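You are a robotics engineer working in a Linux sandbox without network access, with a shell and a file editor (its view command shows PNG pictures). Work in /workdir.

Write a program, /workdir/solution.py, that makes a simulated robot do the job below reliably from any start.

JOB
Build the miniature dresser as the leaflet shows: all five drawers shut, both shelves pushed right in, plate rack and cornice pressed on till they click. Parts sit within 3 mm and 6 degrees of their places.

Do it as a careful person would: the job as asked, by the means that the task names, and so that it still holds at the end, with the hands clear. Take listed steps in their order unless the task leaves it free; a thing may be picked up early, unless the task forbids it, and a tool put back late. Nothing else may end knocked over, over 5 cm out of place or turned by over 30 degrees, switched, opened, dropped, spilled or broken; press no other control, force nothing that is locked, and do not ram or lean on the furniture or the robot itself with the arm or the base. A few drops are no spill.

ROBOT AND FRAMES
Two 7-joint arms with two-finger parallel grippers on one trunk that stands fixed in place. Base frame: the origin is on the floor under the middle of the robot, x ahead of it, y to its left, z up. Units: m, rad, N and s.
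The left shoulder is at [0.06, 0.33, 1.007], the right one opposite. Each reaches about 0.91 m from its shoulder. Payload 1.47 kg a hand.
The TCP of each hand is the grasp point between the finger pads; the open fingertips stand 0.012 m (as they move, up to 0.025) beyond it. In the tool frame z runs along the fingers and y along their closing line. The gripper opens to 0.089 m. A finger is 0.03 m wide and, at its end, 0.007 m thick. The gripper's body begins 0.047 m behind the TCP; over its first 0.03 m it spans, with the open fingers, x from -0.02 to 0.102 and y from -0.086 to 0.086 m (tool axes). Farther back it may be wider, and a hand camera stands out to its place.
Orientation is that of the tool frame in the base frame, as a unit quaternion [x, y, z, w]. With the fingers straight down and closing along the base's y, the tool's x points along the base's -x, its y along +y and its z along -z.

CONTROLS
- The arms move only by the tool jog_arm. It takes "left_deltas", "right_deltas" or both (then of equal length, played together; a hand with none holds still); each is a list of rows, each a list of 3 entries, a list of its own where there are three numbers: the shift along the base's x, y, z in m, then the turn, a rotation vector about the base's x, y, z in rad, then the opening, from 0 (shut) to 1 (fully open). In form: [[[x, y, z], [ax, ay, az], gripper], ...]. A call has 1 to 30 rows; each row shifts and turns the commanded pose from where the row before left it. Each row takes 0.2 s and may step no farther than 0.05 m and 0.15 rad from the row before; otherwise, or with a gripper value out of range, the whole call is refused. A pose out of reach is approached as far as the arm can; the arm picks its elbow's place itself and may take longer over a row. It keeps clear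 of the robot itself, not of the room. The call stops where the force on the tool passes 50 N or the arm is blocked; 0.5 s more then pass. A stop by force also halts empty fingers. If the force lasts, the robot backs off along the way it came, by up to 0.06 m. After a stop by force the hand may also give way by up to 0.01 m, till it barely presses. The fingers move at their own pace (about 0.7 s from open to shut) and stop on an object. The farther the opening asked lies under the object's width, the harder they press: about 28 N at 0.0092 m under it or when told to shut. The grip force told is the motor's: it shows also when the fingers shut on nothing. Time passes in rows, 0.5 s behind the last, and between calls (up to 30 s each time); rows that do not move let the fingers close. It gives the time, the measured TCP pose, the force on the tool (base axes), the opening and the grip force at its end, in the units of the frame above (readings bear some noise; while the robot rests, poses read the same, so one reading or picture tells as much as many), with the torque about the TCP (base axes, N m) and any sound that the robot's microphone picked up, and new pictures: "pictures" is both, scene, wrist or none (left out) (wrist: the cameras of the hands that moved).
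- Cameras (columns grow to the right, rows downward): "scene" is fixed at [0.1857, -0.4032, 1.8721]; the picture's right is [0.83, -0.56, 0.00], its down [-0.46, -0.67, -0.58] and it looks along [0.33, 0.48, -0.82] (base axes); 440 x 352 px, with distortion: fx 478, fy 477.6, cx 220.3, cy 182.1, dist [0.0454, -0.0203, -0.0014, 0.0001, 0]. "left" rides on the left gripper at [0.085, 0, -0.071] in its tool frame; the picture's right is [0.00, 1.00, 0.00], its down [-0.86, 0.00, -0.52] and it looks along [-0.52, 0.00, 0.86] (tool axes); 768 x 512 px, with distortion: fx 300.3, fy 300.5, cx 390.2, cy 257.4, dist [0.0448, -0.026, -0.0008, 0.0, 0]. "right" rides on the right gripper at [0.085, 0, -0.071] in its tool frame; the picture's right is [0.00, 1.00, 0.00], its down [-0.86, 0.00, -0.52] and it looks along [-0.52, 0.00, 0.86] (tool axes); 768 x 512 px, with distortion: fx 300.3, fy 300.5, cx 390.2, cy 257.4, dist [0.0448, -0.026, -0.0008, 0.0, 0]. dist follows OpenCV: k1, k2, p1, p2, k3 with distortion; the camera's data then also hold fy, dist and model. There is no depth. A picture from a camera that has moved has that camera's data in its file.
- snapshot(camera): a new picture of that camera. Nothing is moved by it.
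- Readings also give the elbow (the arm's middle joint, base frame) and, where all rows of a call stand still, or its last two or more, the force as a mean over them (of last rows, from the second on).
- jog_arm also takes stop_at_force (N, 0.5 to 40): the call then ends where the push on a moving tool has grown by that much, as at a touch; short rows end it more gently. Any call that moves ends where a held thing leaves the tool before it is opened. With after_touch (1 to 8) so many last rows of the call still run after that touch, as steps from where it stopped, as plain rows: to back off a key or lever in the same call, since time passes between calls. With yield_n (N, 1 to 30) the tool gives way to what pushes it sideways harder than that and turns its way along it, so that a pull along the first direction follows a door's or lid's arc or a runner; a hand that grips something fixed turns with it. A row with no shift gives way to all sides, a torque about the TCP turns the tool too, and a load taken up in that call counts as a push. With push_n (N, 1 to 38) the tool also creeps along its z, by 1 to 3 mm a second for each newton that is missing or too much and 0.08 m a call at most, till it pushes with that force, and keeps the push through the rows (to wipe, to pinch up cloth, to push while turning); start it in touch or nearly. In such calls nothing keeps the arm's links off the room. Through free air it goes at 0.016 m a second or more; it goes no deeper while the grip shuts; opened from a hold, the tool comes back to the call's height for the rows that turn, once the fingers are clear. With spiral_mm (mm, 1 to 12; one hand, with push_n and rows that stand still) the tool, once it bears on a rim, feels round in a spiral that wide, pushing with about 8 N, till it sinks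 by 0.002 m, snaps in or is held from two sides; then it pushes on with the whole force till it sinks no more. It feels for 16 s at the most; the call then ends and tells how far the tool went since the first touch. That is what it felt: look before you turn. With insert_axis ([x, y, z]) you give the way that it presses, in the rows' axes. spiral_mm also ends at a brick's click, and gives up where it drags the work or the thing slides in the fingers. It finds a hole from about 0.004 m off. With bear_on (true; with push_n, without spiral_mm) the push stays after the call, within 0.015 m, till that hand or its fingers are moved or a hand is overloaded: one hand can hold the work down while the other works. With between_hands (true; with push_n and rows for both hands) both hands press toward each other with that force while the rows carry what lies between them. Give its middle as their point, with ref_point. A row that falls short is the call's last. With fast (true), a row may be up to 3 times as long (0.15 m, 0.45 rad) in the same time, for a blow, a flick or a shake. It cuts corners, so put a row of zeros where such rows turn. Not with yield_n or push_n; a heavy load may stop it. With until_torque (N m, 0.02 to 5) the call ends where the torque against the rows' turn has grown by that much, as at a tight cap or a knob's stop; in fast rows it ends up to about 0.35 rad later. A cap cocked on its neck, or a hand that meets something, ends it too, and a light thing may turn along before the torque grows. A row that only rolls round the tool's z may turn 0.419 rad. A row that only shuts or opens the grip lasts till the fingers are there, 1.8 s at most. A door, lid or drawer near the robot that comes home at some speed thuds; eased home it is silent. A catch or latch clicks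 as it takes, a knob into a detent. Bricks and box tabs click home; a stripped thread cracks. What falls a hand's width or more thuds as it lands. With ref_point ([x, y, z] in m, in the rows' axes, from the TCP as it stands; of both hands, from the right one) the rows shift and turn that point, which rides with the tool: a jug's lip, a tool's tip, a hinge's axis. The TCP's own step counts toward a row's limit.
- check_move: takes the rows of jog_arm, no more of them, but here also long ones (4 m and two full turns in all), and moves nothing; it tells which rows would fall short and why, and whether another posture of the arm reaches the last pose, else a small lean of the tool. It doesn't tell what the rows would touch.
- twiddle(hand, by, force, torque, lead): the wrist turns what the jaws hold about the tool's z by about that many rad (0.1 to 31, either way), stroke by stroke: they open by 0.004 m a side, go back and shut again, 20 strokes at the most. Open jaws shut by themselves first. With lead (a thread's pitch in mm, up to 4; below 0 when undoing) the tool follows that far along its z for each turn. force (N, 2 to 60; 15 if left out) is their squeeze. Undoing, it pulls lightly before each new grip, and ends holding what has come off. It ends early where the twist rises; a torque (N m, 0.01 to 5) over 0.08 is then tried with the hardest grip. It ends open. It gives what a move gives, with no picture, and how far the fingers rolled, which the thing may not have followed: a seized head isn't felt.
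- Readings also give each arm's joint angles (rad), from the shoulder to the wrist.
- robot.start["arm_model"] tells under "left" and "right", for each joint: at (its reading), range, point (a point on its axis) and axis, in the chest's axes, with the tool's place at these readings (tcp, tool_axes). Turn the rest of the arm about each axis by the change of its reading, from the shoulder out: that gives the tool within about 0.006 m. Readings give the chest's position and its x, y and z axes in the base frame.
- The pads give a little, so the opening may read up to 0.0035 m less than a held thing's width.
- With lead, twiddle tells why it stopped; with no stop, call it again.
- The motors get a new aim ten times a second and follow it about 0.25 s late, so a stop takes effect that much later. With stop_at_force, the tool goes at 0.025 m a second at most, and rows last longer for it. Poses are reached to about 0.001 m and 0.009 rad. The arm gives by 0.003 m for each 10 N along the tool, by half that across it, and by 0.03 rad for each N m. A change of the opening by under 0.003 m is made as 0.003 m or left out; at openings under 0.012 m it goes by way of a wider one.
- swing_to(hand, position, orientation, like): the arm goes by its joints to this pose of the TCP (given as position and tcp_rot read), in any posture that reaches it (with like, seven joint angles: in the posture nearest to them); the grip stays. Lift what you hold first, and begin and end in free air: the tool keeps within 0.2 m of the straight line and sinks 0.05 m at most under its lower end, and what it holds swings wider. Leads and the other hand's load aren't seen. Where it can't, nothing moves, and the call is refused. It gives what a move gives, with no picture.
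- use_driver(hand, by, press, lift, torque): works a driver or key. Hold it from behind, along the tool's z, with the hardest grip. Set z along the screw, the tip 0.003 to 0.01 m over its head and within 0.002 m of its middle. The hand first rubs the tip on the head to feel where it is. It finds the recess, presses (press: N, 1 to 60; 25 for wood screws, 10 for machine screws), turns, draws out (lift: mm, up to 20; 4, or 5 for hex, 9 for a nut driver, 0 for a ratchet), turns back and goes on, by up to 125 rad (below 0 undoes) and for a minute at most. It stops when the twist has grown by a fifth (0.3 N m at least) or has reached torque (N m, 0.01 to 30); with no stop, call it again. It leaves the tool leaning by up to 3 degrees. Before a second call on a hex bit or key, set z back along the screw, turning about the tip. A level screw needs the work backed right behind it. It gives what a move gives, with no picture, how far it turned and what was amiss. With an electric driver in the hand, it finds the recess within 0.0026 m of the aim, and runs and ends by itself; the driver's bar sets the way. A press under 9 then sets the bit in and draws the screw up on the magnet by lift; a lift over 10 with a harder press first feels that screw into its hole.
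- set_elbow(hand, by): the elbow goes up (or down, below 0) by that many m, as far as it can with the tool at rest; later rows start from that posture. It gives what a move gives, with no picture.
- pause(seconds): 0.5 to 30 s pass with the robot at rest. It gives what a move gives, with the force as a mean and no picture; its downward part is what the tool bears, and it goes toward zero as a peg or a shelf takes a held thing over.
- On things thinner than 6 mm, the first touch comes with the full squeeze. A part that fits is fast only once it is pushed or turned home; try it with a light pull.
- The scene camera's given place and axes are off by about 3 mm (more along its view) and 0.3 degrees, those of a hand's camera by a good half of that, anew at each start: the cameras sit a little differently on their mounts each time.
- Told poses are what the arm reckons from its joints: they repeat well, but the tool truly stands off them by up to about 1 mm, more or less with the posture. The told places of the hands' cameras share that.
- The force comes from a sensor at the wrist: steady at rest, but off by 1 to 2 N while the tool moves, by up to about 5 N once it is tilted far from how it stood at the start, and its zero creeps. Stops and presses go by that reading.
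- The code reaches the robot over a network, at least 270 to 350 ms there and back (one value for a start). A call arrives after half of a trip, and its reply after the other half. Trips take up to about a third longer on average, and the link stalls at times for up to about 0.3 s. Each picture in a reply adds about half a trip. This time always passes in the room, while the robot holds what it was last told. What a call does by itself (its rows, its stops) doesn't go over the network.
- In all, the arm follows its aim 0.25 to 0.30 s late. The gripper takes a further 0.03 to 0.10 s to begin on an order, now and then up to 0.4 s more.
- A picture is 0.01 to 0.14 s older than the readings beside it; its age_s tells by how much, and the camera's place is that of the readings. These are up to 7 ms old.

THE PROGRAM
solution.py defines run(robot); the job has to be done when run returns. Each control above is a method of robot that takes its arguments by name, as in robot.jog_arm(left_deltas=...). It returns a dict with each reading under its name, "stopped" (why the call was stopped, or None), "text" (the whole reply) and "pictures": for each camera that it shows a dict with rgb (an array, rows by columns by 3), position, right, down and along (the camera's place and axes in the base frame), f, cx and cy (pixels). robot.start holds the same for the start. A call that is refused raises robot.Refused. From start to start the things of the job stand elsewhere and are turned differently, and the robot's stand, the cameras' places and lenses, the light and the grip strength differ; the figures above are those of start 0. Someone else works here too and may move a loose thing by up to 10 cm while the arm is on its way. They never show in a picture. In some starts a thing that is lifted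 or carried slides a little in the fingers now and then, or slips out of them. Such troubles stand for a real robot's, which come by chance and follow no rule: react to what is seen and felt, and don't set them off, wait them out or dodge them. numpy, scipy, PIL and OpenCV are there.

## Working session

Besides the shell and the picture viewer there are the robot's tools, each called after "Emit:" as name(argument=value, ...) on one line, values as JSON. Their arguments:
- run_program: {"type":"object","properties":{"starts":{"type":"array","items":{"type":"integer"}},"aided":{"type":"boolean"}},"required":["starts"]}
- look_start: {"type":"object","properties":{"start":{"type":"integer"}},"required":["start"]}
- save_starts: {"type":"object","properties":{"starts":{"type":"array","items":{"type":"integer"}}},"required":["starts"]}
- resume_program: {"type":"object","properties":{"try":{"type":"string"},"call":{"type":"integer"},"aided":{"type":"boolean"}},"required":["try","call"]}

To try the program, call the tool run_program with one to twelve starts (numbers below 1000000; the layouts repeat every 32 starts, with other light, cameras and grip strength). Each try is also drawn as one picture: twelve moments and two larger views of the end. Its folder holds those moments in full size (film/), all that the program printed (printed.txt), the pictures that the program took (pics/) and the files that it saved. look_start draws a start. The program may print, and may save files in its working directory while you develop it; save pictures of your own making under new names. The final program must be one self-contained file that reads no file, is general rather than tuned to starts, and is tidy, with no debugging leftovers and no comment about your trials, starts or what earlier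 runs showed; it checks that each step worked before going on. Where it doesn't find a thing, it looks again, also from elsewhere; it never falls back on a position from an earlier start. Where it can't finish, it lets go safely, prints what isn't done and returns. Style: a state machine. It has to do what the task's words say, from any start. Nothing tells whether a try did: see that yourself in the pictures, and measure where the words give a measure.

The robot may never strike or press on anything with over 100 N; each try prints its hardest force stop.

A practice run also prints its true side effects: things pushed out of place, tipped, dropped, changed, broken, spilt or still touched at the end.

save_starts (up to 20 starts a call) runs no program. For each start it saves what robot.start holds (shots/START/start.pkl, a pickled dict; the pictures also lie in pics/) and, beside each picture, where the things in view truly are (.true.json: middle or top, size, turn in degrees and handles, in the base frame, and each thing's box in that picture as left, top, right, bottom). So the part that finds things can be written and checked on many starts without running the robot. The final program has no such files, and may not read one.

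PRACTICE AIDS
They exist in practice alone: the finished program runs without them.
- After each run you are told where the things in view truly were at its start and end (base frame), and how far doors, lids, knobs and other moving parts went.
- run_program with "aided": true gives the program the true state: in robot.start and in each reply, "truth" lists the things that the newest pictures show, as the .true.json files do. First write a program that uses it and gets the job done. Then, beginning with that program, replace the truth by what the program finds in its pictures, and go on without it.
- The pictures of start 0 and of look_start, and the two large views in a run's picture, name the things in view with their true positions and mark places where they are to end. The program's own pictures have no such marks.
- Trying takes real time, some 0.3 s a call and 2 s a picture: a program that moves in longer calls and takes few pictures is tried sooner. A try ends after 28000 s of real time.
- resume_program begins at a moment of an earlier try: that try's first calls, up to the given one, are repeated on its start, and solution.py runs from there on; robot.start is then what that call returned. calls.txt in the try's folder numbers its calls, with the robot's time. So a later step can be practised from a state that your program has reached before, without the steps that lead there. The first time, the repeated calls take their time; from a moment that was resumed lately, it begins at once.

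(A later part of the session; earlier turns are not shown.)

```bash
cd /workdir; cat src/60_rig.py src/65_plan.py src/70_work.py
```

```text
# ---------------------------------------------------------------- the robot

class Trouble(Exception):
    """A step didn't go as it should."""


class Hand:
    """One arm with its gripper and its camera, as last read. Aim is the pose that the tool was last told."""

    RADII = np.array([0.08, 0.1, 0.07, 0.07, 0.09, 0.065, 0.06, 0.06, 0.06, 0.075, 0.06])

    def __init__(self, name, start):
        self.name, self.arm = name, Arm(start["arm_model"][name], start["chest position"])
        self.asked, self.mount, self.tints = OPEN, MOUNT, []
        self.read(start)
        self.aim = self.T

    def read(self, reply):
        name = self.name
        if name + "_position" in reply:
            self.T = pose(reply[name + "_position"], Rotation.from_quat(reply[name + "_tcp_rot"]).as_matrix())
            self.q, self.width = np.array(reply[name + "_joint angles"]), reply[name + "_gripper_width"]
            self.force = np.array(reply.get(name + "_mean force", reply[name + "_ft_force"]))

    def links(self, q):
        """For rows of joint angles: the centres of the balls that cover the arm, and the tool's poses."""
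        arm = self.arm
        R, elbow, wrist, tool = arm.frames(q)
        shoulder = np.broadcast_to(arm.shoulder, elbow.shape)
        return np.stack([shoulder - 0.15 * EZ, shoulder, *(shoulder + R[2] @ (arm.upper * (0, 0, s)) for s in (0.4, 0.7)), elbow,
                         *(elbow + R[3] @ (arm.fore * (x, 0, s)) for x, s in ((0.8, 0.22), (1, 0.42), (1, 0.6), (1, 0.8))),
                         wrist, wrist + R[5] @ (arm.hand * (0.6, 0, 0))], 1), tool

    def blocks(self, q=None, width=None):
        """The arm and the hand as an obstacle, as they stand or in the given posture."""
        centres, tool = self.links(self.q if q is None else q)
        blades, rest = hand_blocks(round((self.width if width is None else width) / MM))
        return (blades + rest).at(self.T if q is None else tool[0]) + Blocks(
            (pose(centre), (0, 0, 0), radius) for centre, radius in zip(centres[0], self.RADII))

    def screens(self):
        """What of the arm and the hand can hide things."""
        centres = self.links(self.q)[0][0]
        blades, rest = hand_blocks(round(self.width / MM))
        rods = [Blocks.rod(centres[a], centres[b], 0.05) for a, b in ((1, 4), (5, 9), (9, 10))]
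        return sum(rods, (blades + rest).at(self.T, 0.8 * MM))


class Rig:
    """Talks to the robot and keeps its readings."""

    def __init__(self, robot):
        self.robot = robot
        self.left, self.right = self.hands = Hand("left", robot.start), Hand("right", robot.start)
        self.reply, self.clicks = robot.start, 0

    def other(self, hand):
        return self.right if hand is self.left else self.left

    def call(self, control, **arguments):
        try:
            self.reply = getattr(self.robot, control)(**arguments)
        except self.robot.Refused as refusal:
            raise Trouble(f"the robot refused a move ({refusal})") from None
        for hand in self.hands:
            hand.read(self.reply)
        self.clicks += "click" in self.reply["text"]
        return self.reply.get("stopped")

    def rows(self, hand, rows, **options):
        """Plays rows of a shift and a turn. Tells why the robot stopped short, if it did."""
        for start in range(0, len(rows), 30):
            deltas = []
            for step, spin_by in rows[start:start + 30]:
                deltas.append([list(map(float, step)), list(map(float, spin_by)), min(1.0, float(hand.asked / OPEN))])
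                hand.aim = moved(turned_about(hand.aim, hand.aim[:3, 3], spin_by), step)
            stopped = self.call("jog_arm", **{hand.name + "_deltas": deltas}, **options)
            hand.aim = blend(hand.aim, hand.T, 0.2) if near(hand.aim, hand.T, 1.5, 1) else hand.T
            if stopped:
                return stopped
        return None

    def stay(self, hand, count, **options):
        return self.rows(hand, [(np.zeros(3), np.zeros(3))] * count, **options)

    def jog(self, hand, poses, pace=0.015, **options):
        """Moves the tool straight from pose to pose, and lets it come to rest."""
        rows, last = [], hand.aim
        for T in poses:
            step, spin_by = T[:3, 3] - last[:3, 3], rotvec(T @ inv(last))
            count = int(np.ceil(max(np.linalg.norm(step) / pace, np.linalg.norm(spin_by) / min(0.13, 10 * pace), 1e-3)))
            rows += [(step / count, spin_by / count)] * count
            last = T
        return self.rows(hand, rows + [(np.zeros(3), np.zeros(3))], **options)

    def grip(self, hand, width):
        hand.asked = min(OPEN, width)
        return self.stay(hand, 2)

    def swing(self, hand, q, T=None):
        T = hand.arm.tool(q) if T is None else T
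        stopped = self.call("swing_to", hand=hand.name, position=T[:3, 3].tolist(),
                            orientation=Rotation.from_matrix(T[:3, :3]).as_quat().tolist(), like=q.tolist())
        hand.aim = T if near(T, hand.T, 1.5, 1) else hand.T
        return stopped

    def view_of(self, picture, hand=None):
        told = pose(picture["position"], Rotation.from_matrix(
            np.column_stack([picture["right"], picture["down"], picture["along"]])).as_matrix())
        tools = {each.name: each.T for each in self.hands}
        if hand:
            tools[hand.name] = hand.T = told @ inv(MOUNT)
        screens = self.left.screens() + self.right.screens()
        return View(picture, hand.T @ hand.mount if hand else told, tools, screens)

    def snap(self, hand):
        self.call("snapshot", camera=hand.name)
        return self.view_of(self.reply["pictures"][hand.name], hand)

    def calibrate(self, hand, picture):
        """Finds where the camera truly sits from where it shows the fingers. Tells whether it did."""
        fingers, view = Thing(finger_outline(hand.width), np.eye(4)), View(picture, MOUNT)
        search(fingers, [view], spread(7, 0), count=3000)
        refine([fingers], [view], [spread(3, 0)], priors=[np.eye(4)])
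        hand.mount = inv(fingers.T) @ MOUNT
        return support(fingers, [view]) > 0.6


# ---------------------------------------------------------------- postures and ways

JOINT_WEIGHTS = np.array([1.2, 1.5, 1.0, 1.0, 0.6, 0.6, 0.4])


def between(poses, step=0.02, angle=0.15):
    """The poses, with more put in on the straight ways between them."""
    found = [poses[0]]
    for A, B in zip(poses, poses[1:]):
        count = int(np.ceil(max(*np.divide(gap(A, B), (step, angle)), 1e-3)))
        found += [blend(A, B, (i + 1) / count) for i in range(count)]
    return np.array(found)


def joint_distance(a, b):
    return np.linalg.norm((a - b) * JOINT_WEIGHTS, axis=-1)


class Planner:
    """Finds postures and free ways for one hand, opened so far and with this load, among obstacles."""

    HAND = np.array([(0, 0, -0.02), (0, 0, -0.1), (0.09, 0, -0.085)]), np.array([0.05, 0.06, 0.035])

    def __init__(self, hand, obstacles, width, load=None):
        self.hand, self.arm, self.obstacles, self.load = hand, hand.arm, obstacles, load
        self.centres, self.radii = hand_balls(round(width / MM))
        if load:
            self.centres = np.vstack([self.centres, apply(load.T, load.kind.balls[0])])
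            self.radii = np.concatenate([self.radii, load.kind.balls[1]])

    def hand_gap(self, poses, enough=0.03):
        return self.obstacles.clearance(placed(np.asarray(poses), self.centres), self.radii, enough)

    def arm_gap(self, q):
        centres, tools = self.hand.links(q)
        radii = self.hand.RADII
        own = np.linalg.norm(placed(tools, self.HAND[0])[:, :, None] - centres[:, None, :9], axis=3) - radii[:9] - self.HAND[1][:, None]
        folded = np.linalg.norm(centres[:, 8:, None] - centres[:, None, :3], axis=3) - radii[:3] - radii[8:, None]
        return np.min([self.obstacles.clearance(centres[:, 2:], radii[2:]), own.min((1, 2)) + 0.005, folded.min((1, 2))], 0)

    def postures(self, poses, starts=None):
        """The postures at the first pose from which the tool can be led through the others.

        Gives each at the first pose and at the last, with a cost that grows near limits and obstacles.
        """
        q = self.arm.postures(poses[0], 4 * DEG) if starts is None else np.atleast_2d(starts)
        q = q[self.arm.slack(q) > 0.06]
        q = q[self.arm_gap(q) > 0] if len(q) else q
        if not len(q):
            return q, q, np.zeros(0)
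        track, ok = self.arm.follow(q, between(poses, 0.04, 0.25))
        flat = track.reshape(-1, 7)
        J = self.arm.jacobian(flat)[0] * np.array([3, 3, 3, 1, 1, 1])[:, None]
        slack, room, agility = (values.reshape(len(q), -1).min(1) for values in (
            self.arm.slack(flat), self.arm_gap(flat), np.linalg.svd(J, compute_uv=False)[:, -1]))
        ok &= (slack > 0.06) & (room > 0) & (agility > 0.04)
        cost = 7 * np.maximum(0, 0.4 - slack) + 40 * np.maximum(0, 0.04 - room) + 10 * np.maximum(0, 0.25 - agility)
        return q[ok], track[ok, -1], cost[ok]

    def best(self, poses, near=None):
        """The best way through tool poses, with its first and last posture and its cost; or None."""
        first, last, cost = self.postures(poses)
        if not len(cost):
            return None
        cost = cost + 0.6 * joint_distance(first, self.hand.q if near is None else near)
        return SimpleNamespace(hand=self.hand, tools=poses, first=first[cost.argmin()], last=last[cost.argmin()], cost=cost.min())

    def follows(self, poses, strain=np.inf):
        """Whether the arm gets through the tool poses from the posture that it has."""
        return bool((self.postures(poses, self.hand.q)[2] < strain).any())

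    def route(self, goal, allowed=None):
        """The postures to swing through to the goal, or None. Allowed may rule out some tool poses."""
        ends = np.array([self.hand.q, goal])
        hand_margin = np.minimum(0.02, self.hand_gap(self.arm.frames(ends)[3]) - 1 * MM)
        arm_margin = np.minimum(0.015, self.arm_gap(ends) - 2 * MM)

        def clear(q):
            tools = self.arm.frames(q)[3]
            away = np.maximum(0, joint_distance(q[:, None], ends) - 0.1)
            good = (self.arm.slack(q) > min(0.03, self.arm.slack(ends).min() - 0.01))
            good &= self.arm_gap(q) > np.minimum(0.015, (arm_margin + 0.03 * away).min(1))
            if allowed:
                good &= allowed(tools) | (away.min(1) == 0)
            if good.any():
                good[good] = self.hand_gap(tools[good]) > np.minimum(0.02, (hand_margin + 0.04 * away[good]).min(1))
            return good

        def free(a, b):
            line = np.linspace(a, b, int(joint_distance(a, b) / 0.025) + 3)
            return clear(line[2::5]).all() and clear(line).all()

        random, nodes, known = np.random.default_rng(1), ends, {}
        for scatter in (0, 0.12, 0.25, 0.5, 0.8, 1.2):
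            if scatter:
                along = np.clip(random.uniform(-0.15, 1.15, (250, 1)), 0, 1)
                more = ends[0] + along * (ends[1] - ends[0]) + random.normal(0, scatter, (250, 7)) / JOINT_WEIGHTS * 0.7
                nodes = np.vstack([nodes, more[clear(more)][:50]])
            cost = joint_distance(nodes[:, None], nodes) + 0.3
            for (a, b), is_free in known.items():
                cost[a, b] = cost[b, a] = cost[a, b] if is_free else 0
            for _ in range(120):
                before = dijkstra(cost, indices=1, return_predecessors=True)[1]
                if before[0] < 0:
                    break
                path = [0]
                while path[-1] != 1:
                    path.append(before[path[-1]])
                for a, b in zip(path, path[1:]):
                    if (a, b) not in known:
                        known[a, b] = known[b, a] = free(nodes[a], nodes[b])
                    if not known[a, b]:
                        cost[a, b] = cost[b, a] = 0
                        break
                else:
                    return [q for a, b in zip(path, path[1:]) for q in self.swings(nodes[a], nodes[b])]
        return None

    def swings(self, a, b):
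        """Splits a way so that in each swing the tool keeps near a straight line."""
        places = self.arm.frames(np.linspace(a, b, 13))[3][:, :3, 3]
        stray = np.linalg.norm(places - np.linspace(places[0], places[-1], 13), axis=1).max()
        if stray < 0.1 and places[:, 2].min() > places[(0, -1), 2].min() - 0.025:
            return [b]
        return self.swings(a, (a + b) / 2) + self.swings((a + b) / 2, b)


# ---------------------------------------------------------------- moving about

class Part(Thing):
    """A part as it is believed to lie. Facing sums up the votes against its being the other way round."""

    def __init__(self, kind, T):
        super().__init__(kind.shape, T)
        self.kind = self.plain = kind
        self.facing, self.looks, self.pinched, self.failed = 0.0, 0, 0.0, []
        self.twin = turned_about(np.eye(4), kind.middle, np.eye(3)[np.abs(T[2, :3]).argmax()] * np.pi)


class Mover:
    """Knows where things are and moves the hands among them."""

    def __init__(self, robot):
        self.rig = Rig(robot)
        self.hands = self.rig.hands
        self.parts, self.parking, self.gone = [], {}, []
        self.bench = self.leaflet = None
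        self.fixtures = self.room = self.unknown = Blocks()

    def furnish(self, bench, leaflet):
        self.bench, self.leaflet = Part(BENCH, bench), Part(LEAFLET, leaflet)
        self.fixtures = (HOLDERS + SURROUNDINGS).at(bench) + LEAFLET.blocks.at(leaflet, 3 * MM)
        self.room = STAND + BENCH.blocks.at(bench) + self.fixtures
        for hand, side in zip(self.hands, (1, -1)):
            if hand not in self.parking:
                planner = Planner(hand, self.room, OPEN)
                spots = [pose((0.36, y * side, 1.12), axes(-EZ, level(yaw * DEG))) for y in (0.3, 0.25) for yaw in range(0, 360, 45)]
                self.parking[hand] = min(filter(None, (planner.best([T]) for T in spots)), key=lambda way: way.cost).first

    def holder(self, part):
        return next((hand for hand in self.hands if hand.name == part.hand), None)

    def load(self, hand):
        return next((part for part in self.parts if part.hand == hand.name), None)

    def where(self, part):
        return self.holder(part).T @ part.T if part.hand else part.T

    def lose(self, part):
        """Forgets a part, but keeps in mind where to look for it first."""
        self.gone.append(apply(self.where(part), part.shape.centre))
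        self.parts.remove(part)

    def blocks_of(self, skip=()):
        return sum((part.kind.blocks.at(self.where(part)) for part in self.parts if part not in skip), Blocks())

    def planner(self, hand, width=None, skip=(), mate=None, loaded=True):
        """A planner for this hand. The other arm counts as the given blocks, else as parked unless it holds something."""
        other, load = self.rig.other(hand), self.load(hand)
        if mate is None:
            mate = other.blocks() if self.load(other) not in (None, *skip) else other.blocks(self.parking[other], OPEN)
        obstacles = self.room + self.unknown + self.blocks_of([load, *skip]) + mate
        return Planner(hand, obstacles, hand.width if width is None else width, load if loaded else None)

    def over_table(self, points, inset):
        spot = apply(inv(self.bench.T), points)
        return ((spot > BENCH.shape.low + inset) & (spot < BENCH.shape.high - inset))[..., :2].all(-1)

    def check(self, hand, stopped=None):
        """Raises a trouble if the hand has lost its load or was stopped."""
        load = self.load(hand)
        if load and hand.width < max(0.35 * load.pinched, load.pinched - 12 * MM):
            self.lose(load)
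            raise Trouble(f"the {load.kind.name} has slipped out of the {hand.name} hand")
        if stopped:
            raise Trouble(f"the {hand.name} arm was stopped ({stopped[:100]})")

    def jog(self, hand, poses, pace=0.015, **options):
        self.check(hand, self.rig.jog(hand, poses, pace, **options))

    def touch(self, hand, T, force, pace=0.002):
        """Moves slowly toward a pose until the force has grown by so much. Tells whether it has."""
        stopped = self.rig.jog(hand, [T], pace, stop_at_force=force)
        self.check(hand)
        return bool(stopped)

    def make_way(self, hand, way):
        """Parks the other arm if it is empty and too near a way of this one."""
        mate = self.rig.other(hand)
        beside = Planner(hand, mate.blocks(), hand.width, self.load(hand))
        ahead = np.linspace(way.first, way.last, 4)
        if min(beside.arm_gap(ahead).min() + 0.01, beside.hand_gap(hand.arm.frames(ahead)[3]).min()) < 0.015:
            self.park(mate)

    def park(self, hand):
        if not self.load(hand) and joint_distance(hand.q, self.parking[hand]) > 0.3:
            planner = self.planner(hand, mate=self.rig.other(hand).blocks())
            self.swing_along(hand, planner.route(self.parking[hand]))

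    def swing_along(self, hand, route, T=None):
        if route is None:
            raise Trouble(f"the {hand.name} arm has no free way")
        for q in route:
            self.check(hand, self.rig.swing(hand, q, T if q is route[-1] else None))

    def glide(self, hand, tools):
        """Takes the hand to the first of the tool poses in straight moves, as low as it can. Tells whether it did."""
        planner = self.planner(hand, mate=self.rig.other(hand).blocks())
        start, end = hand.T, tools[0]
        margin = min(0.012, planner.hand_gap([start, end]).min() - 1 * MM)
        other_way = turn(EZ * np.pi) if np.abs(rotvec(end @ inv(start))[2]) > 1.5 else None
        for rise, detour in itertools.product((0.0, 0.025, 0.05, 0.09, 0.14), (False, True)):
            if detour and other_way is None:
                continue
            top = max(start[2, 3], end[2, 3]) + rise
            A, B = (moved(T, EZ * (top - T[2, 3])) for T in (start, end))
            half = blend(A, B, 0.5)
            path = [A, pose(half[:3, 3], (other_way @ half)[:3, :3]) if detour else half, B, end]
            if planner.hand_gap(between([start, *path], 0.008, 0.06)).min() > margin and planner.follows([start, *path, *tools], 1.5):
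                self.jog(hand, path, 0.025)
                return planner.follows([hand.T, *tools])
        return False

    def travel(self, hand, way):
        """Brings the hand to where a way begins. What it holds stays low and over the table if it can."""
        mate, load = self.rig.other(hand), self.load(hand)
        self.make_way(hand, way)
        if (load or joint_distance(hand.q, way.first) < 0.35) and self.glide(hand, way.tools):
            return

        def kept_safe(tools):
            spot = placed(tools, apply(load.T, [load.shape.centre]))[:, 0]
            return self.over_table(spot, 0.03) & (spot[:, 2] < TABLE_TOP + 0.3)
        route = self.planner(hand, mate=mate.blocks()).route(way.first, load and kept_safe)
        if route is None:
            self.park(mate)
            planner = self.planner(hand, mate=mate.blocks())
            route = (load and planner.route(way.first, kept_safe)) or planner.route(way.first)
        self.swing_along(hand, route, way.tools[0])

    def vantage(self, hand, points, sights, skip, mate=None, screens=Blocks()):
        """The best way to a look at the points, or None. A sight is a heading, a downward slope, a distance and a cost."""
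        planner, middle = self.planner(hand, OPEN, mate=mate), np.mean(points, 0)
        screens = screens + self.blocks_of(skip) + LEAFLET.blocks.at(self.leaflet.T)
        options = []
        for azimuth, slope, distance, cost in sights:
            ray = level(azimuth) * np.cos(slope) - EZ * np.sin(slope)
            eye = middle - ray * distance
            hidden = screens.hides(eye, points - 2 * MM * ray).mean()
            for roll in (0, 45, -45, 90, -90, 135, -135, 180):
                camera = pose(eye, axes(ray, level(azimuth) + EZ)) @ turn(EZ * roll * DEG) @ turn(-EX * 6 * DEG)
                options.append((cost + 8 * hidden + abs(roll) / 200, camera @ inv(hand.mount)))
        options.sort(key=lambda option: option[0])
        room = planner.hand_gap([T for _, T in options])
        best = None
        for cost, T in [option for option, free in zip(options, room) if free > 0.02][:80]:
            if best and cost + 0.6 > best.cost:
                break
            way = planner.best([T])
            if way and (not best or cost + 0.4 * way.cost < best.cost):
                best, best.cost = way, cost + 0.4 * way.cost
        return best
```

```bash
cd /workdir; cat src/75_see.py src/85_handle.py
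```

```text
# ---------------------------------------------------------------- looking

SEEN, SURE = 0.72, 0.95
DECIDED = 120
# Where a survey looks, on the table from its front left corner, and with which heading in degrees.
SURVEY = [(0.16, -0.13, 25), (0.12, -0.27, -45), (0.14, -0.4, 30), (0.13, -0.57, -45),
          (0.13, -0.5, 55), (0.3, -0.64, 10), (0.14, -0.74, 20)]
WORK_AREA = np.array([(0, -0.98, 0), (0.5, 0, 0)])


def sights(azimuth, slope, distance, leeway=40):
    """Ways to look at something, costing more the further they are from the given one (degrees and m)."""
    return [((azimuth + aside) * DEG, (slope + steeper) * DEG, distance * longer, abs(aside) / 30 + abs(steeper) / 15 + 4 * (longer - 1))
            for aside in range(-leeway, leeway + 1, 20) for steeper in (-10, 0, 10, 20) for longer in (1, 1.15, 1.35)]


def lays(kind):
    """How a part may lie, in stages from the usual to the odd; each with a rating that makes the stage needless."""
    def tilted(rest, angle, azimuth):
        T = turn(level(azimuth * DEG) * angle * DEG) @ rest
        return moved(T, -EZ * apply(T, kind.corners)[:, 2].min())

    def raised(rests, *heights):
        return [moved(rest, EZ * (TABLE_TOP + height * MM)) for rest in rests for height in heights]
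    yield np.inf, raised(kind.rests[:1], *{SHELF: (0, 13), RACK: (0, 6)}.get(kind, (0,)))
    yield SURE, raised(kind.rests[1:], 0, 4)
    yield SEEN + 0.06, raised(kind.rests[:1], 4, 9, 13, 20, 26, 70) + raised(kind.rests[1:], 9, 13, 70)
    for angle in (20, 10, 30):
        yield SEEN + 0.06, raised([tilted(rest, angle, azimuth) for rest in kind.rests for azimuth in range(0, 360, 45)], 2)


class Observer(Mover):
    """Finds the table and the parts, and keeps track of them."""

    def __init__(self, robot):
        super().__init__(robot)
        self.filled, self.ghosts = [], []

    @property
    def dresser(self):
        return next((part for part in self.parts if part.plain is BASE), None)

    def assembled(self, slots):
        return functools.reduce(lambda kind, slot: kind.joined(slot.kind, slot.seat), slots, BASE)

    def set_filled(self, slots):
        """Takes the parts of these slots as belonging to the base from now on."""
        self.filled, self.dresser.kind = list(slots), self.assembled(slots)
        self.dresser.shape = self.dresser.kind.shape

    def missing(self, kind):
        return KIT[kind] - sum(part.plain is kind for part in self.parts) - sum(slot.kind is kind for slot in self.filled)

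    def others(self, part):
        return [other for other in self.parts if other is not part]

    def snap(self, hand):
        view = self.rig.snap(hand)
        found = table_tint(view, self.bench.T)
        hand.tints += [] if found is None else [found]
        view.table = np.median(hand.tints or [(-0.3, 0.06)], 0)
        return view

    def look(self, points, ways, skip=()):
        """A picture of the points by the best placed empty hand, or None if none gets there."""
        found = [self.vantage(hand, np.array(points), ways, skip) for hand in self.hands if not self.load(hand)]
        if not any(found):
            return None
        way = min(filter(None, found), key=lambda way: way.cost)
        self.travel(way.hand, way)
        if way.hand.asked < OPEN:
            self.rig.grip(way.hand, OPEN)
        return self.snap(way.hand)

    def find_table(self, pictures):
        """Finds the table in one picture of each camera. Tells whether it did."""
        if not all([self.rig.calibrate(hand, pictures[hand.name]) for hand in self.hands]):
            return False
        views = [self.rig.view_of(pictures[hand.name], hand) for hand in self.hands] + [self.rig.view_of(pictures["scene"])]
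        relief = Relief(views, (0.55, -0.3), (0.95, 0.1), 0.72, 4 * MM)
        score, T = relief.candidates(BENCH.shape, moved(BENCH.rests[0], EZ * (TABLE_TOP - 0.028)), np.arange(-6, 7) * 0.5 * DEG, 1)[0]
        bench = Thing(BENCH.shape, T)
        refine([bench], views, [spread((5, 5, 1), (0, 0, 0.4))], wobble=2 * MM, reaches=(5, 4, 3, 2))
        if score > 0.4:
            self.furnish(bench.T, bench.T @ LEAFLET_NEAR)
        return score > 0.4

    def survey(self, aside):
        """Looks over the whole work area, with all headings turned aside by so many degrees."""
        self.unknown = Blocks.of((0, 450, -950, 0, 0, 115 if self.missing(RACK) else 72)).at(self.bench.T)
        self.unknown += LEAFLET.blocks.at(self.leaflet.T, 0.03)
        try:
            views = [self.look(apply(self.bench.T, [(x, y, 0.01)]), sights(azimuth + aside, 60, 0.29)) for x, y, azimuth in SURVEY]
        finally:
            self.unknown = Blocks()
        views = list(filter(None, views))
        if len(views) < 3:
            raise Trouble("the table can't be looked over")
        refine([self.bench], views, [spread((5, 5, 0.5), (0, 0, 0.4))], self.parts, wobble=1 * MM, reaches=(8, 5, 3, 2))
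        search(self.leaflet, views, spread((45, 35, 0), (0, 0, 7)), self.parts, 6000)
        refine([self.leaflet], views, [spread((5, 5, 0), (0, 0, 1))], self.parts, wobble=1 * MM)
        self.furnish(self.bench.T, self.leaflet.T)
        for view in views:
            self.notice(view)
        self.find(views, *apply(self.bench.T, WORK_AREA))

    def look_around(self, spot):
        """Looks for missing parts near where one was last."""
        spot = np.append(spot[:2], TABLE_TOP)
        self.unknown = Blocks([(pose(spot), (0.17, 0.17, 0.06), 0.0)])
        try:
            views = list(filter(None, [self.look([spot], sights(azimuth, 60, 0.27)) for azimuth in (40, -40)]))
        finally:
            self.unknown = Blocks()
        if views:
            self.find(views, spot - 0.17, spot + 0.17, 3)

    def nearest(self, part, views, count=4):
        points = apply(part.T, part.shape.corners())
        merits = [view.shows(points).mean() ** 2 / np.linalg.norm(view.camera[:3, 3] - points.mean(0)) for view in views]
        return [views[i] for i in np.argsort(merits)[::-1][:count] if merits[i] > 0]

    def clashes(self, part, others):
        """Whether a part would lie in another, in a fixture, off the table or where a closer look found nothing."""
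        inside = apply(part.T, part.kind.balls[0])
        taken = sum((other.kind.bulk.at(self.where(other)) for other in others), self.fixtures)
        return ((taken.distance(inside).min(1) < -0.5 * MM).mean() > 0.2 or not self.over_table(inside.mean(0), 0)
                or any(kind is part.plain and near(T, part.T, 4, 6) for kind, T in self.ghosts))

    def find(self, views, low, high, stages=None):
        """Adds the missing parts that the views show between two corners."""
        relief, judged = Relief(views, low, high, 0.09), {kind: [] for kind in KIT}
        kinds = {kind: self.assembled(self.filled) if kind is BASE else kind for kind in KIT}
        for stage in list(zip(*(lays(kind) for kind in kinds.values())))[:stages]:
            for plain, (enough, rests) in zip(KIT, stage):
                best = self.best_apart(judged)
                own = [score for score, part in best if part.plain is plain]
                if len(own) < self.missing(plain) or min(own, default=np.inf) < enough:
                    sure = [part for score, part in best if score > SURE or part.shape.half[0] > kinds[plain].shape.half[0]]
                    judged[plain] += self.judge(relief, plain, kinds[plain], rests, self.parts + sure)
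        found = [part for _, part in self.best_apart(judged)]
        self.parts += found
        for part in found:
            close = self.nearest(part, views)
            self.weigh_facing(part, close)
            refine([part], close, [lying(part, 1, 1)], self.others(part), wobble=0.7 * MM)
            self.settle(part)
        self.gone.clear()

    def judge(self, relief, plain, kind, rests, known):
        """Fits the likeliest places of a kind of part, and rates each."""
        yaws = np.arange(0, 360, 3 if kind.shape.half[0] > 0.04 else 6) * DEG
        places = sorted((item for rest in rests for item in relief.candidates(kind.shape, rest, yaws, 8)), key=lambda item: -item[0])
        parts = (Part(kind, T) for score, T in places if score > 0.35)
        judged = []
        for part in itertools.islice((part for part in parts if not self.clashes(part, known)), self.missing(plain) + 4):
            part.plain, close = plain, self.nearest(part, relief.views)
            if close:
                search(part, close, lying(part, 3, (5, 5, 3)), known, 600)
                pair = [part, part.at(part.T @ part.twin)]
                for one in pair:
                    refine([one], close, [lying(one, (3, 3, 2), (2, 2, 3))], known, wobble=0.7 * MM)
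                judged.append(max(((rating(one, close, known), one) for one in pair), key=lambda item: item[0]))
        return judged

    def best_apart(self, judged):
        """The best rated of the judged parts that can all be there together."""
        chosen = []
        for score, part in sorted(itertools.chain(*judged.values()), key=lambda item: -item[0]):
            wanted = sum(other.plain is part.plain for _, other in chosen) < self.missing(part.plain)
            if score > SEEN and wanted and not self.clashes(part, self.parts + [other for _, other in chosen]):
                chosen.append((score, part))
        return chosen

    def settle(self, part):
        """Levels a part that lies nearly as it would on the bare table, or squares a held one with the pads. Tells whether it did."""
        if part.hand:
            closing = part.T[:3, np.abs(part.T[1, :3]).argmax()]
            square = turn(np.cross(closing * np.sign(closing[1]), EY)) @ part.T
            fits = near(square, part.T, 5, 2.5)
        else:
            rest = max(part.kind.rests, key=lambda rest: rest[2, :3] @ part.T[2, :3])
            square = upright(*apply(part.T, part.shape.centre)[:2], self.bench.T[2, 3], heading((part.T @ inv(rest))[:, 0])) @ rest
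            fits = np.abs(apply(square, part.kind.corners) - apply(part.T, part.kind.corners))[:, 2].max() < 2.5 * MM
        part.T = square if fits else part.T
        return fits

    def leeway(self, part, mm, degrees):
        """The spreads of a part that may have slid and turned so far on the table or between the pads."""
        if not self.settle(part):
            return spread(mm, degrees)
        return lying(part, (mm, 0.7, mm), (0.15, degrees, 0.15)) if part.hand else lying(part, (mm, mm, 0.7), (0.1, 0.1, degrees))

    def weigh_facing(self, part, views):
        """Counts the views' votes on which way round a part is. Tells whether it had to be turned."""
        if part.facing < 3 * DECIDED:
            part.facing += sum(facing_votes(part, part.twin, view, self.others(part)) for view in views)
        wrong = part.facing < 0
        if wrong:
            part.T, part.facing = part.T @ part.twin, -part.facing
        return wrong

    def track(self, part, view):
        """Fits a known part to a view, searching ever wider. Tells whether it is there."""
        others, best = self.others(part), (SEEN - 0.05, None)
        for reach in (self.leeway(part, 3, 3), self.leeway(part, 12, 12), spread(6, 8)):
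            trial = part.at(part.T)
            search(trial, [view], reach, others, 1200 if reach.max() < 4 * DEG else 4000)
            refine([trial], [view], [reach / 1.5], others)
            score = rating(trial, [view], others)
            best = (score, trial.T) if score > best[0] + 0.04 else best
            if best[0] > SURE:
                break
        if best[1] is not None:
            part.T = best[1]
        return best[1] is not None

    def notice(self, view, skip=()):
        """Forgets the lying parts that a view should show and doesn't."""
        for part in [part for part in self.parts if not part.hand and part not in skip]:
            votes = colour_votes(part, view, self.parts)
            if len(votes) > 300 and view.shows(apply(part.T, part.shape.corners())).mean() > 0.7 and votes.mean() < -0.45:
                self.lose(part)


# ---------------------------------------------------------------- handling parts

GUARD = 14
PRESS = 30
BEAR = 15
HOME = 1.3 * MM


class Handler(Chooser):
    """Carries out the chosen moves, and checks each by sight and by feel.

    A step that finds things lying otherwise than believed does nothing more and returns False, to be chosen anew.
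    """

    def __init__(self, robot):
        super().__init__(robot)
        self.ways_out, self.clicked = {}, set()

    def begin(self, hand, way, opening=None):
        """Brings a hand to where a way begins, opened so far if it is empty."""
        if opening is not None and abs(hand.asked - opening) > 0.5 * MM:
            self.rig.grip(hand, opening)
        self.travel(hand, way)

    def enter(self, hand, T, way_out):
        """Moves gently into a tight place, and notes the way out of it."""
        self.ways_out[hand] = way_out
        self.jog(hand, [T], 0.005, stop_at_force=GUARD)

    def leave(self, hand):
        if hand in self.ways_out:
            self.jog(hand, self.ways_out.pop(hand), 0.008)

    def close(self, hand, least, most, name):
        """Closes the fingers, which must then hold something of such a width."""
        opening = hand.asked
        self.rig.grip(hand, 0)
        if not max(least - 3 * MM, least / 2) < hand.width < most + 3 * MM:
            self.rig.grip(hand, opening)
            raise Trouble(f"the {hand.name} hand didn't get hold of the {name}")

    def let_go(self, hand, part, opening):
        part.T, part.hand = self.where(part), None
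        self.rig.grip(hand, opening)
        self.ways_out[hand] = [hand.T @ shift(z=-BACK)]
        self.leave(hand)

    def refresh(self, part, view):
        """Fits a lying part and its neighbours to a view. Tells whether the part is nearly as it was believed."""
        believed = part.T
        self.notice(view, [part])
        if not self.track(part, view):
            self.ghosts.append((part.plain, part.T))
            self.lose(part)
            raise Trouble(f"the {part.kind.name} isn't where it was")
        self.weigh_facing(part, [view])
        self.settle(part)
        for other in self.others(part):
            close = not other.hand and other.kind.bulk.at(other.T).distance(apply(part.T, part.shape.corners())).min() < 0.05
            if close and view.shows(apply(other.T, other.shape.corners())).mean() > 0.6 and self.track(other, view):
                self.settle(other)
        return near(believed, part.T, 6, 6)

    def inspect(self, part, view):
        """Fits a held part to a view. Tells whether it is nearly as it was believed."""
        believed = part.T
        self.notice(view)
        if not self.track(part, view):
            raise Trouble(f"the {part.kind.name} doesn't show in the {part.hand} hand")
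        self.weigh_facing(part, [view])
        return near(believed, part.T, 4, 5)

    def study(self, part):
        """Takes a close look at a lying part, each time from another side."""
        side = heading(part.T[:, 0] if part.kind is not RACK else part.T[:, 1] + part.T[:, 2]) / DEG + 25 + 130 * part.looks
        part.looks += 1
        distance = 0.15 + part.shape.half.max()
        view = self.look(apply(part.T, part.shape.corners()), sights(side, 40, distance) + sights(side + 180, 40, distance), [part])
        if view:
            self.refresh(part, view)

    def take(self, part, pick):
        """Grips a lying part and lifts it."""
        hand, believed = pick.hand, part.T
        self.begin(hand, pick.way, pick.opening)
        if not self.refresh(part, self.snap(hand)):
            return False
        if part.facing < DECIDED / 3 and part.looks < 2:
            self.study(part)
            return False
        approach, tool, *carried = (part.T @ inv(believed) @ T for T in pick.tools)
        others = self.room + self.blocks_of([part])
        if hand_room(others, np.array([tool, tool, blend(approach, tool, 0.5)]), np.array([pick.width, pick.opening, pick.opening])).min() < 0.3 * MM:
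            return False
        part.failed.append(pick.slant)
        self.jog(hand, [approach, blend(approach, tool, 0.4)], 0.01)
        self.enter(hand, tool, [approach])
        self.close(hand, pick.grip.width, pick.width, part.kind.name)
        part.T, part.hand, part.pinched = inv(pick.grip.T), hand.name, pick.grip.width
        self.ways_out[hand] = carried[-1:]
        self.jog(hand, carried, 0.006)
        del self.ways_out[hand]
        self.rig.grip(hand, 0)
        self.inspect(part, self.snap(hand))
        part.failed.pop()
        return True

    def hand_over(self, part, move):
        giver, taker, meeting = move.pick.hand, move.drop.hand, move.meeting
        self.travel(giver, meeting.giving)
        believed = part.T
        if not self.inspect(part, self.snap(giver)):
            return False
        self.begin(taker, meeting.taking, move.opening)
        self.check(giver)
        self.inspect(part, self.snap(taker))
        if not near(believed, part.T, 7, 7):
            return False
        tool = self.where(part) @ move.drop.grip.T
        self.jog(taker, [tool @ shift(z=-BACK), tool @ shift(z=-0.6 * BACK)], 0.01)
        self.enter(taker, tool, [tool @ shift(z=-BACK)])
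        self.close(taker, move.width, move.width, part.kind.name)
        del self.ways_out[taker]
        opening = part.pinched + WIDER[1]
        part.T, part.hand, part.pinched = inv(move.drop.grip.T), taker.name, move.width
        self.rig.grip(giver, opening)
        self.ways_out[giver] = [giver.T @ shift(z=-BACK)]
        self.leave(giver)
        self.check(taker)
        self.inspect(part, self.snap(taker))
        return True

    def set_down(self, part, drop):
        hand, (hover, T) = drop.hand, drop.aim.poses
        self.travel(hand, drop.way)
        if not self.inspect(part, self.snap(hand)) or self.gone:
            return False
        self.jog(hand, [hover @ inv(part.T)])
        self.enter(hand, moved(T, EZ * 4 * MM) @ inv(part.T), [hover @ inv(part.T)])
        self.touch(hand, moved(T, -EZ * 2 * MM) @ inv(part.T), 3)
        self.let_go(hand, part, drop.opening)
        self.refresh(part, self.snap(hand))
        return True

    def slot_sights(self, slot):
        ahead = heading(self.dresser.T[:, 1]) / DEG
        return [sight for side in (-45, 45) for sight in sights(ahead + side, 25, 0.16 + slot.kind.shape.half[0], 20)]

    def watch(self, watcher, part, drop):
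        """Brings a hand to where it sees a part go into its slot. Tells whether it did."""
        slot = drop.aim.slot
        points = np.vstack([apply(self.dresser.T @ slot.out(out), slot.nose) for out in (STAND_OFF[slot.kind] * MM, slot.free + 2 * MM)])
        way = self.vantage(watcher, points, self.slot_sights(slot), [part], self.taken_by(drop), hand_shape(drop.width).at(drop.tools[1]))
        if way:
            self.begin(watcher, way, OPEN)
        return bool(way)

    def close_in(self, touch):
        """Brings the fingertips to just before a spot on the dresser. Gives the tool's pose at that spot."""
        hand, believed = touch.hand, self.dresser.T
        self.begin(hand, touch.way, touch.opening)
        if not self.track(self.dresser, self.snap(hand)):
            self.dresser.T = believed
        if not near(believed, self.dresser.T, 6, 4):
            raise Trouble("the dresser has moved")
        hover, start, end = (self.dresser.T @ inv(believed) @ T for T in touch.tools)
        self.enter(hand, start, [start, hover])
        return end

    def hold_down(self, hand, drop):
        """Has a hand bear on the dresser, so that it neither slides nor tips. Tells whether it does."""
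        brace = self.brace(drop)
        if brace:
            end = self.close_in(brace)
            self.jog(hand, [moved(end, EZ * 2 * MM)], 0.004)
            self.rig.stay(hand, 10, push_n=BEAR, bear_on=True, insert_axis=[0, 0, -1])
        return bool(brace)

    def measure(self, part, hands):
        """Fits a held part and the dresser together in new pictures. The first camera that shows the dresser places it."""
        dresser, views = self.dresser, []
        for hand in hands:
            view, believed = self.snap(hand), dresser.T
            self.check(hands[0])
            if hand is hands[0]:
                self.inspect(part, view)
            if dresser in self.parts and self.track(dresser, view):
                if views:
                    view.camera, dresser.T = believed @ inv(dresser.T) @ view.camera, believed
                views.append(view)
        if not views:
            if dresser in self.parts:
                self.lose(dresser)
            raise Trouble("the dresser isn't where it was")
        refine([part, dresser], views, [self.leeway(part, 1.5, 1.5), self.leeway(dresser, 1, 1)], self.parts, wobble=0.6 * MM)

    def mount(self, part, drop):
        """Lines a held part up with its slot, leads it in and lets it go."""
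        hand, slot = drop.hand, drop.aim.slot

        def tool(out):
            return self.dresser.T @ slot.out(out) @ inv(part.T)

        self.travel(hand, drop.way)
        self.measure(part, [hand])
        start = STAND_OFF[slot.kind] * MM
        if self.gone or not near(tool(start), drop.tools[1], 8, 5):
            return False
        helper = self.rig.other(hand)
        drop.way = self.planner(hand, skip=[part]).best(drop.tools, hand.q) or drop.way
        held = not slot.pressed and self.hold_down(helper, drop)
        hands = [hand, helper] if not held and self.watch(helper, part, drop) else [hand]
        for _ in range(5):
            self.jog(hand, [tool(start)], 0.006)
            self.measure(part, hands)
            left, aside, angle = self.misfit(part, slot)
            if aside < 1.3 * MM and angle < 1.2 * DEG:
                break
        else:
            raise Trouble(f"the {slot.name} can't be lined up")
        self.ways_out[hand] = [tool(start)]
        self.jog(hand, [tool(slot.free + 3 * MM)], 0.003)
        self.touch(hand, tool(slot.free - 7 * MM), 8)
        self.measure(part, hands)
        if self.slot_of(part) is not slot:
            raise Trouble(f"the {slot.name} has missed its place")
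        if slot.pressed:
            self.press(hand, slot, moved(hand.T, -EZ * 0.02), PRESS)
        else:
            self.touch(hand, moved(hand.aim, self.dresser.T[:3, :3] @ slot.way * (self.misfit(part, slot)[0] - drop.aim.left)), GUARD)
        self.let_go(hand, part, drop.opening)
        self.leave(helper)
        return True

    def press(self, hand, slot, T, force):
        clicks = self.rig.clicks
        self.touch(hand, T, force)
        if self.rig.clicks > clicks:
            self.clicked.add(slot)

    def seat(self, slot, push, force):
        """Pushes a part home with the fingertips."""
        hand, end = push.hand, self.close_in(push)
        way = self.dresser.T[:3, :3] @ slot.way
        if slot.pressed:
            self.press(hand, slot, moved(end, way * 0.018), force)
        else:
            self.touch(hand, moved(end, way * 2 * MM), GUARD)
        self.leave(hand)

    def gauge(self, part, slot, view):
        """Finds in a view how far out of its slot a part is. Tells whether it shows there."""
        dresser, others = self.dresser, self.others(part)
        left, found = self.misfit(part, slot)[0], []
        for out in np.arange(-1 * MM, slot.free, 1.5 * MM):
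            trial = part.at(dresser.T @ slot.out(out))
            found.append((support(trial, [view], others, 1.5) - abs(out - left), trial.T))
        part.T = max(found, key=lambda item: item[0])[1]
        loose = np.where(slot.way != 0, 2, 0.3)
        refine([part, dresser], [view], [spread(loose, (0.5, 1, 0.3) if slot.pressed else (0.5, 0.3, 1)), self.leeway(dresser, 1, 1)], self.parts)
        return rating(part, [view], others) > SEEN

    def check_slot(self, part, slot):
        """Looks at a part in its slot, and gives how far out it is."""
        points = apply(self.dresser.T @ slot.seat, slot.kind.shape.corners())
        view = self.look(points, self.slot_sights(slot), [part, self.dresser])
        if not view:
            raise Trouble(f"the {slot.name} can't be looked at")
        believed = self.dresser.T
        self.notice(view, [part, self.dresser])
        if not self.track(self.dresser, view):
            self.lose(part)
            self.lose(self.dresser)
            raise Trouble("the dresser isn't where it was")
        part.T = self.dresser.T @ inv(believed) @ part.T
        if not self.gauge(part, slot, view):
            self.lose(part)
            raise Trouble(f"the {slot.name} isn't in its place")
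        return self.misfit(part, slot)[0]
```

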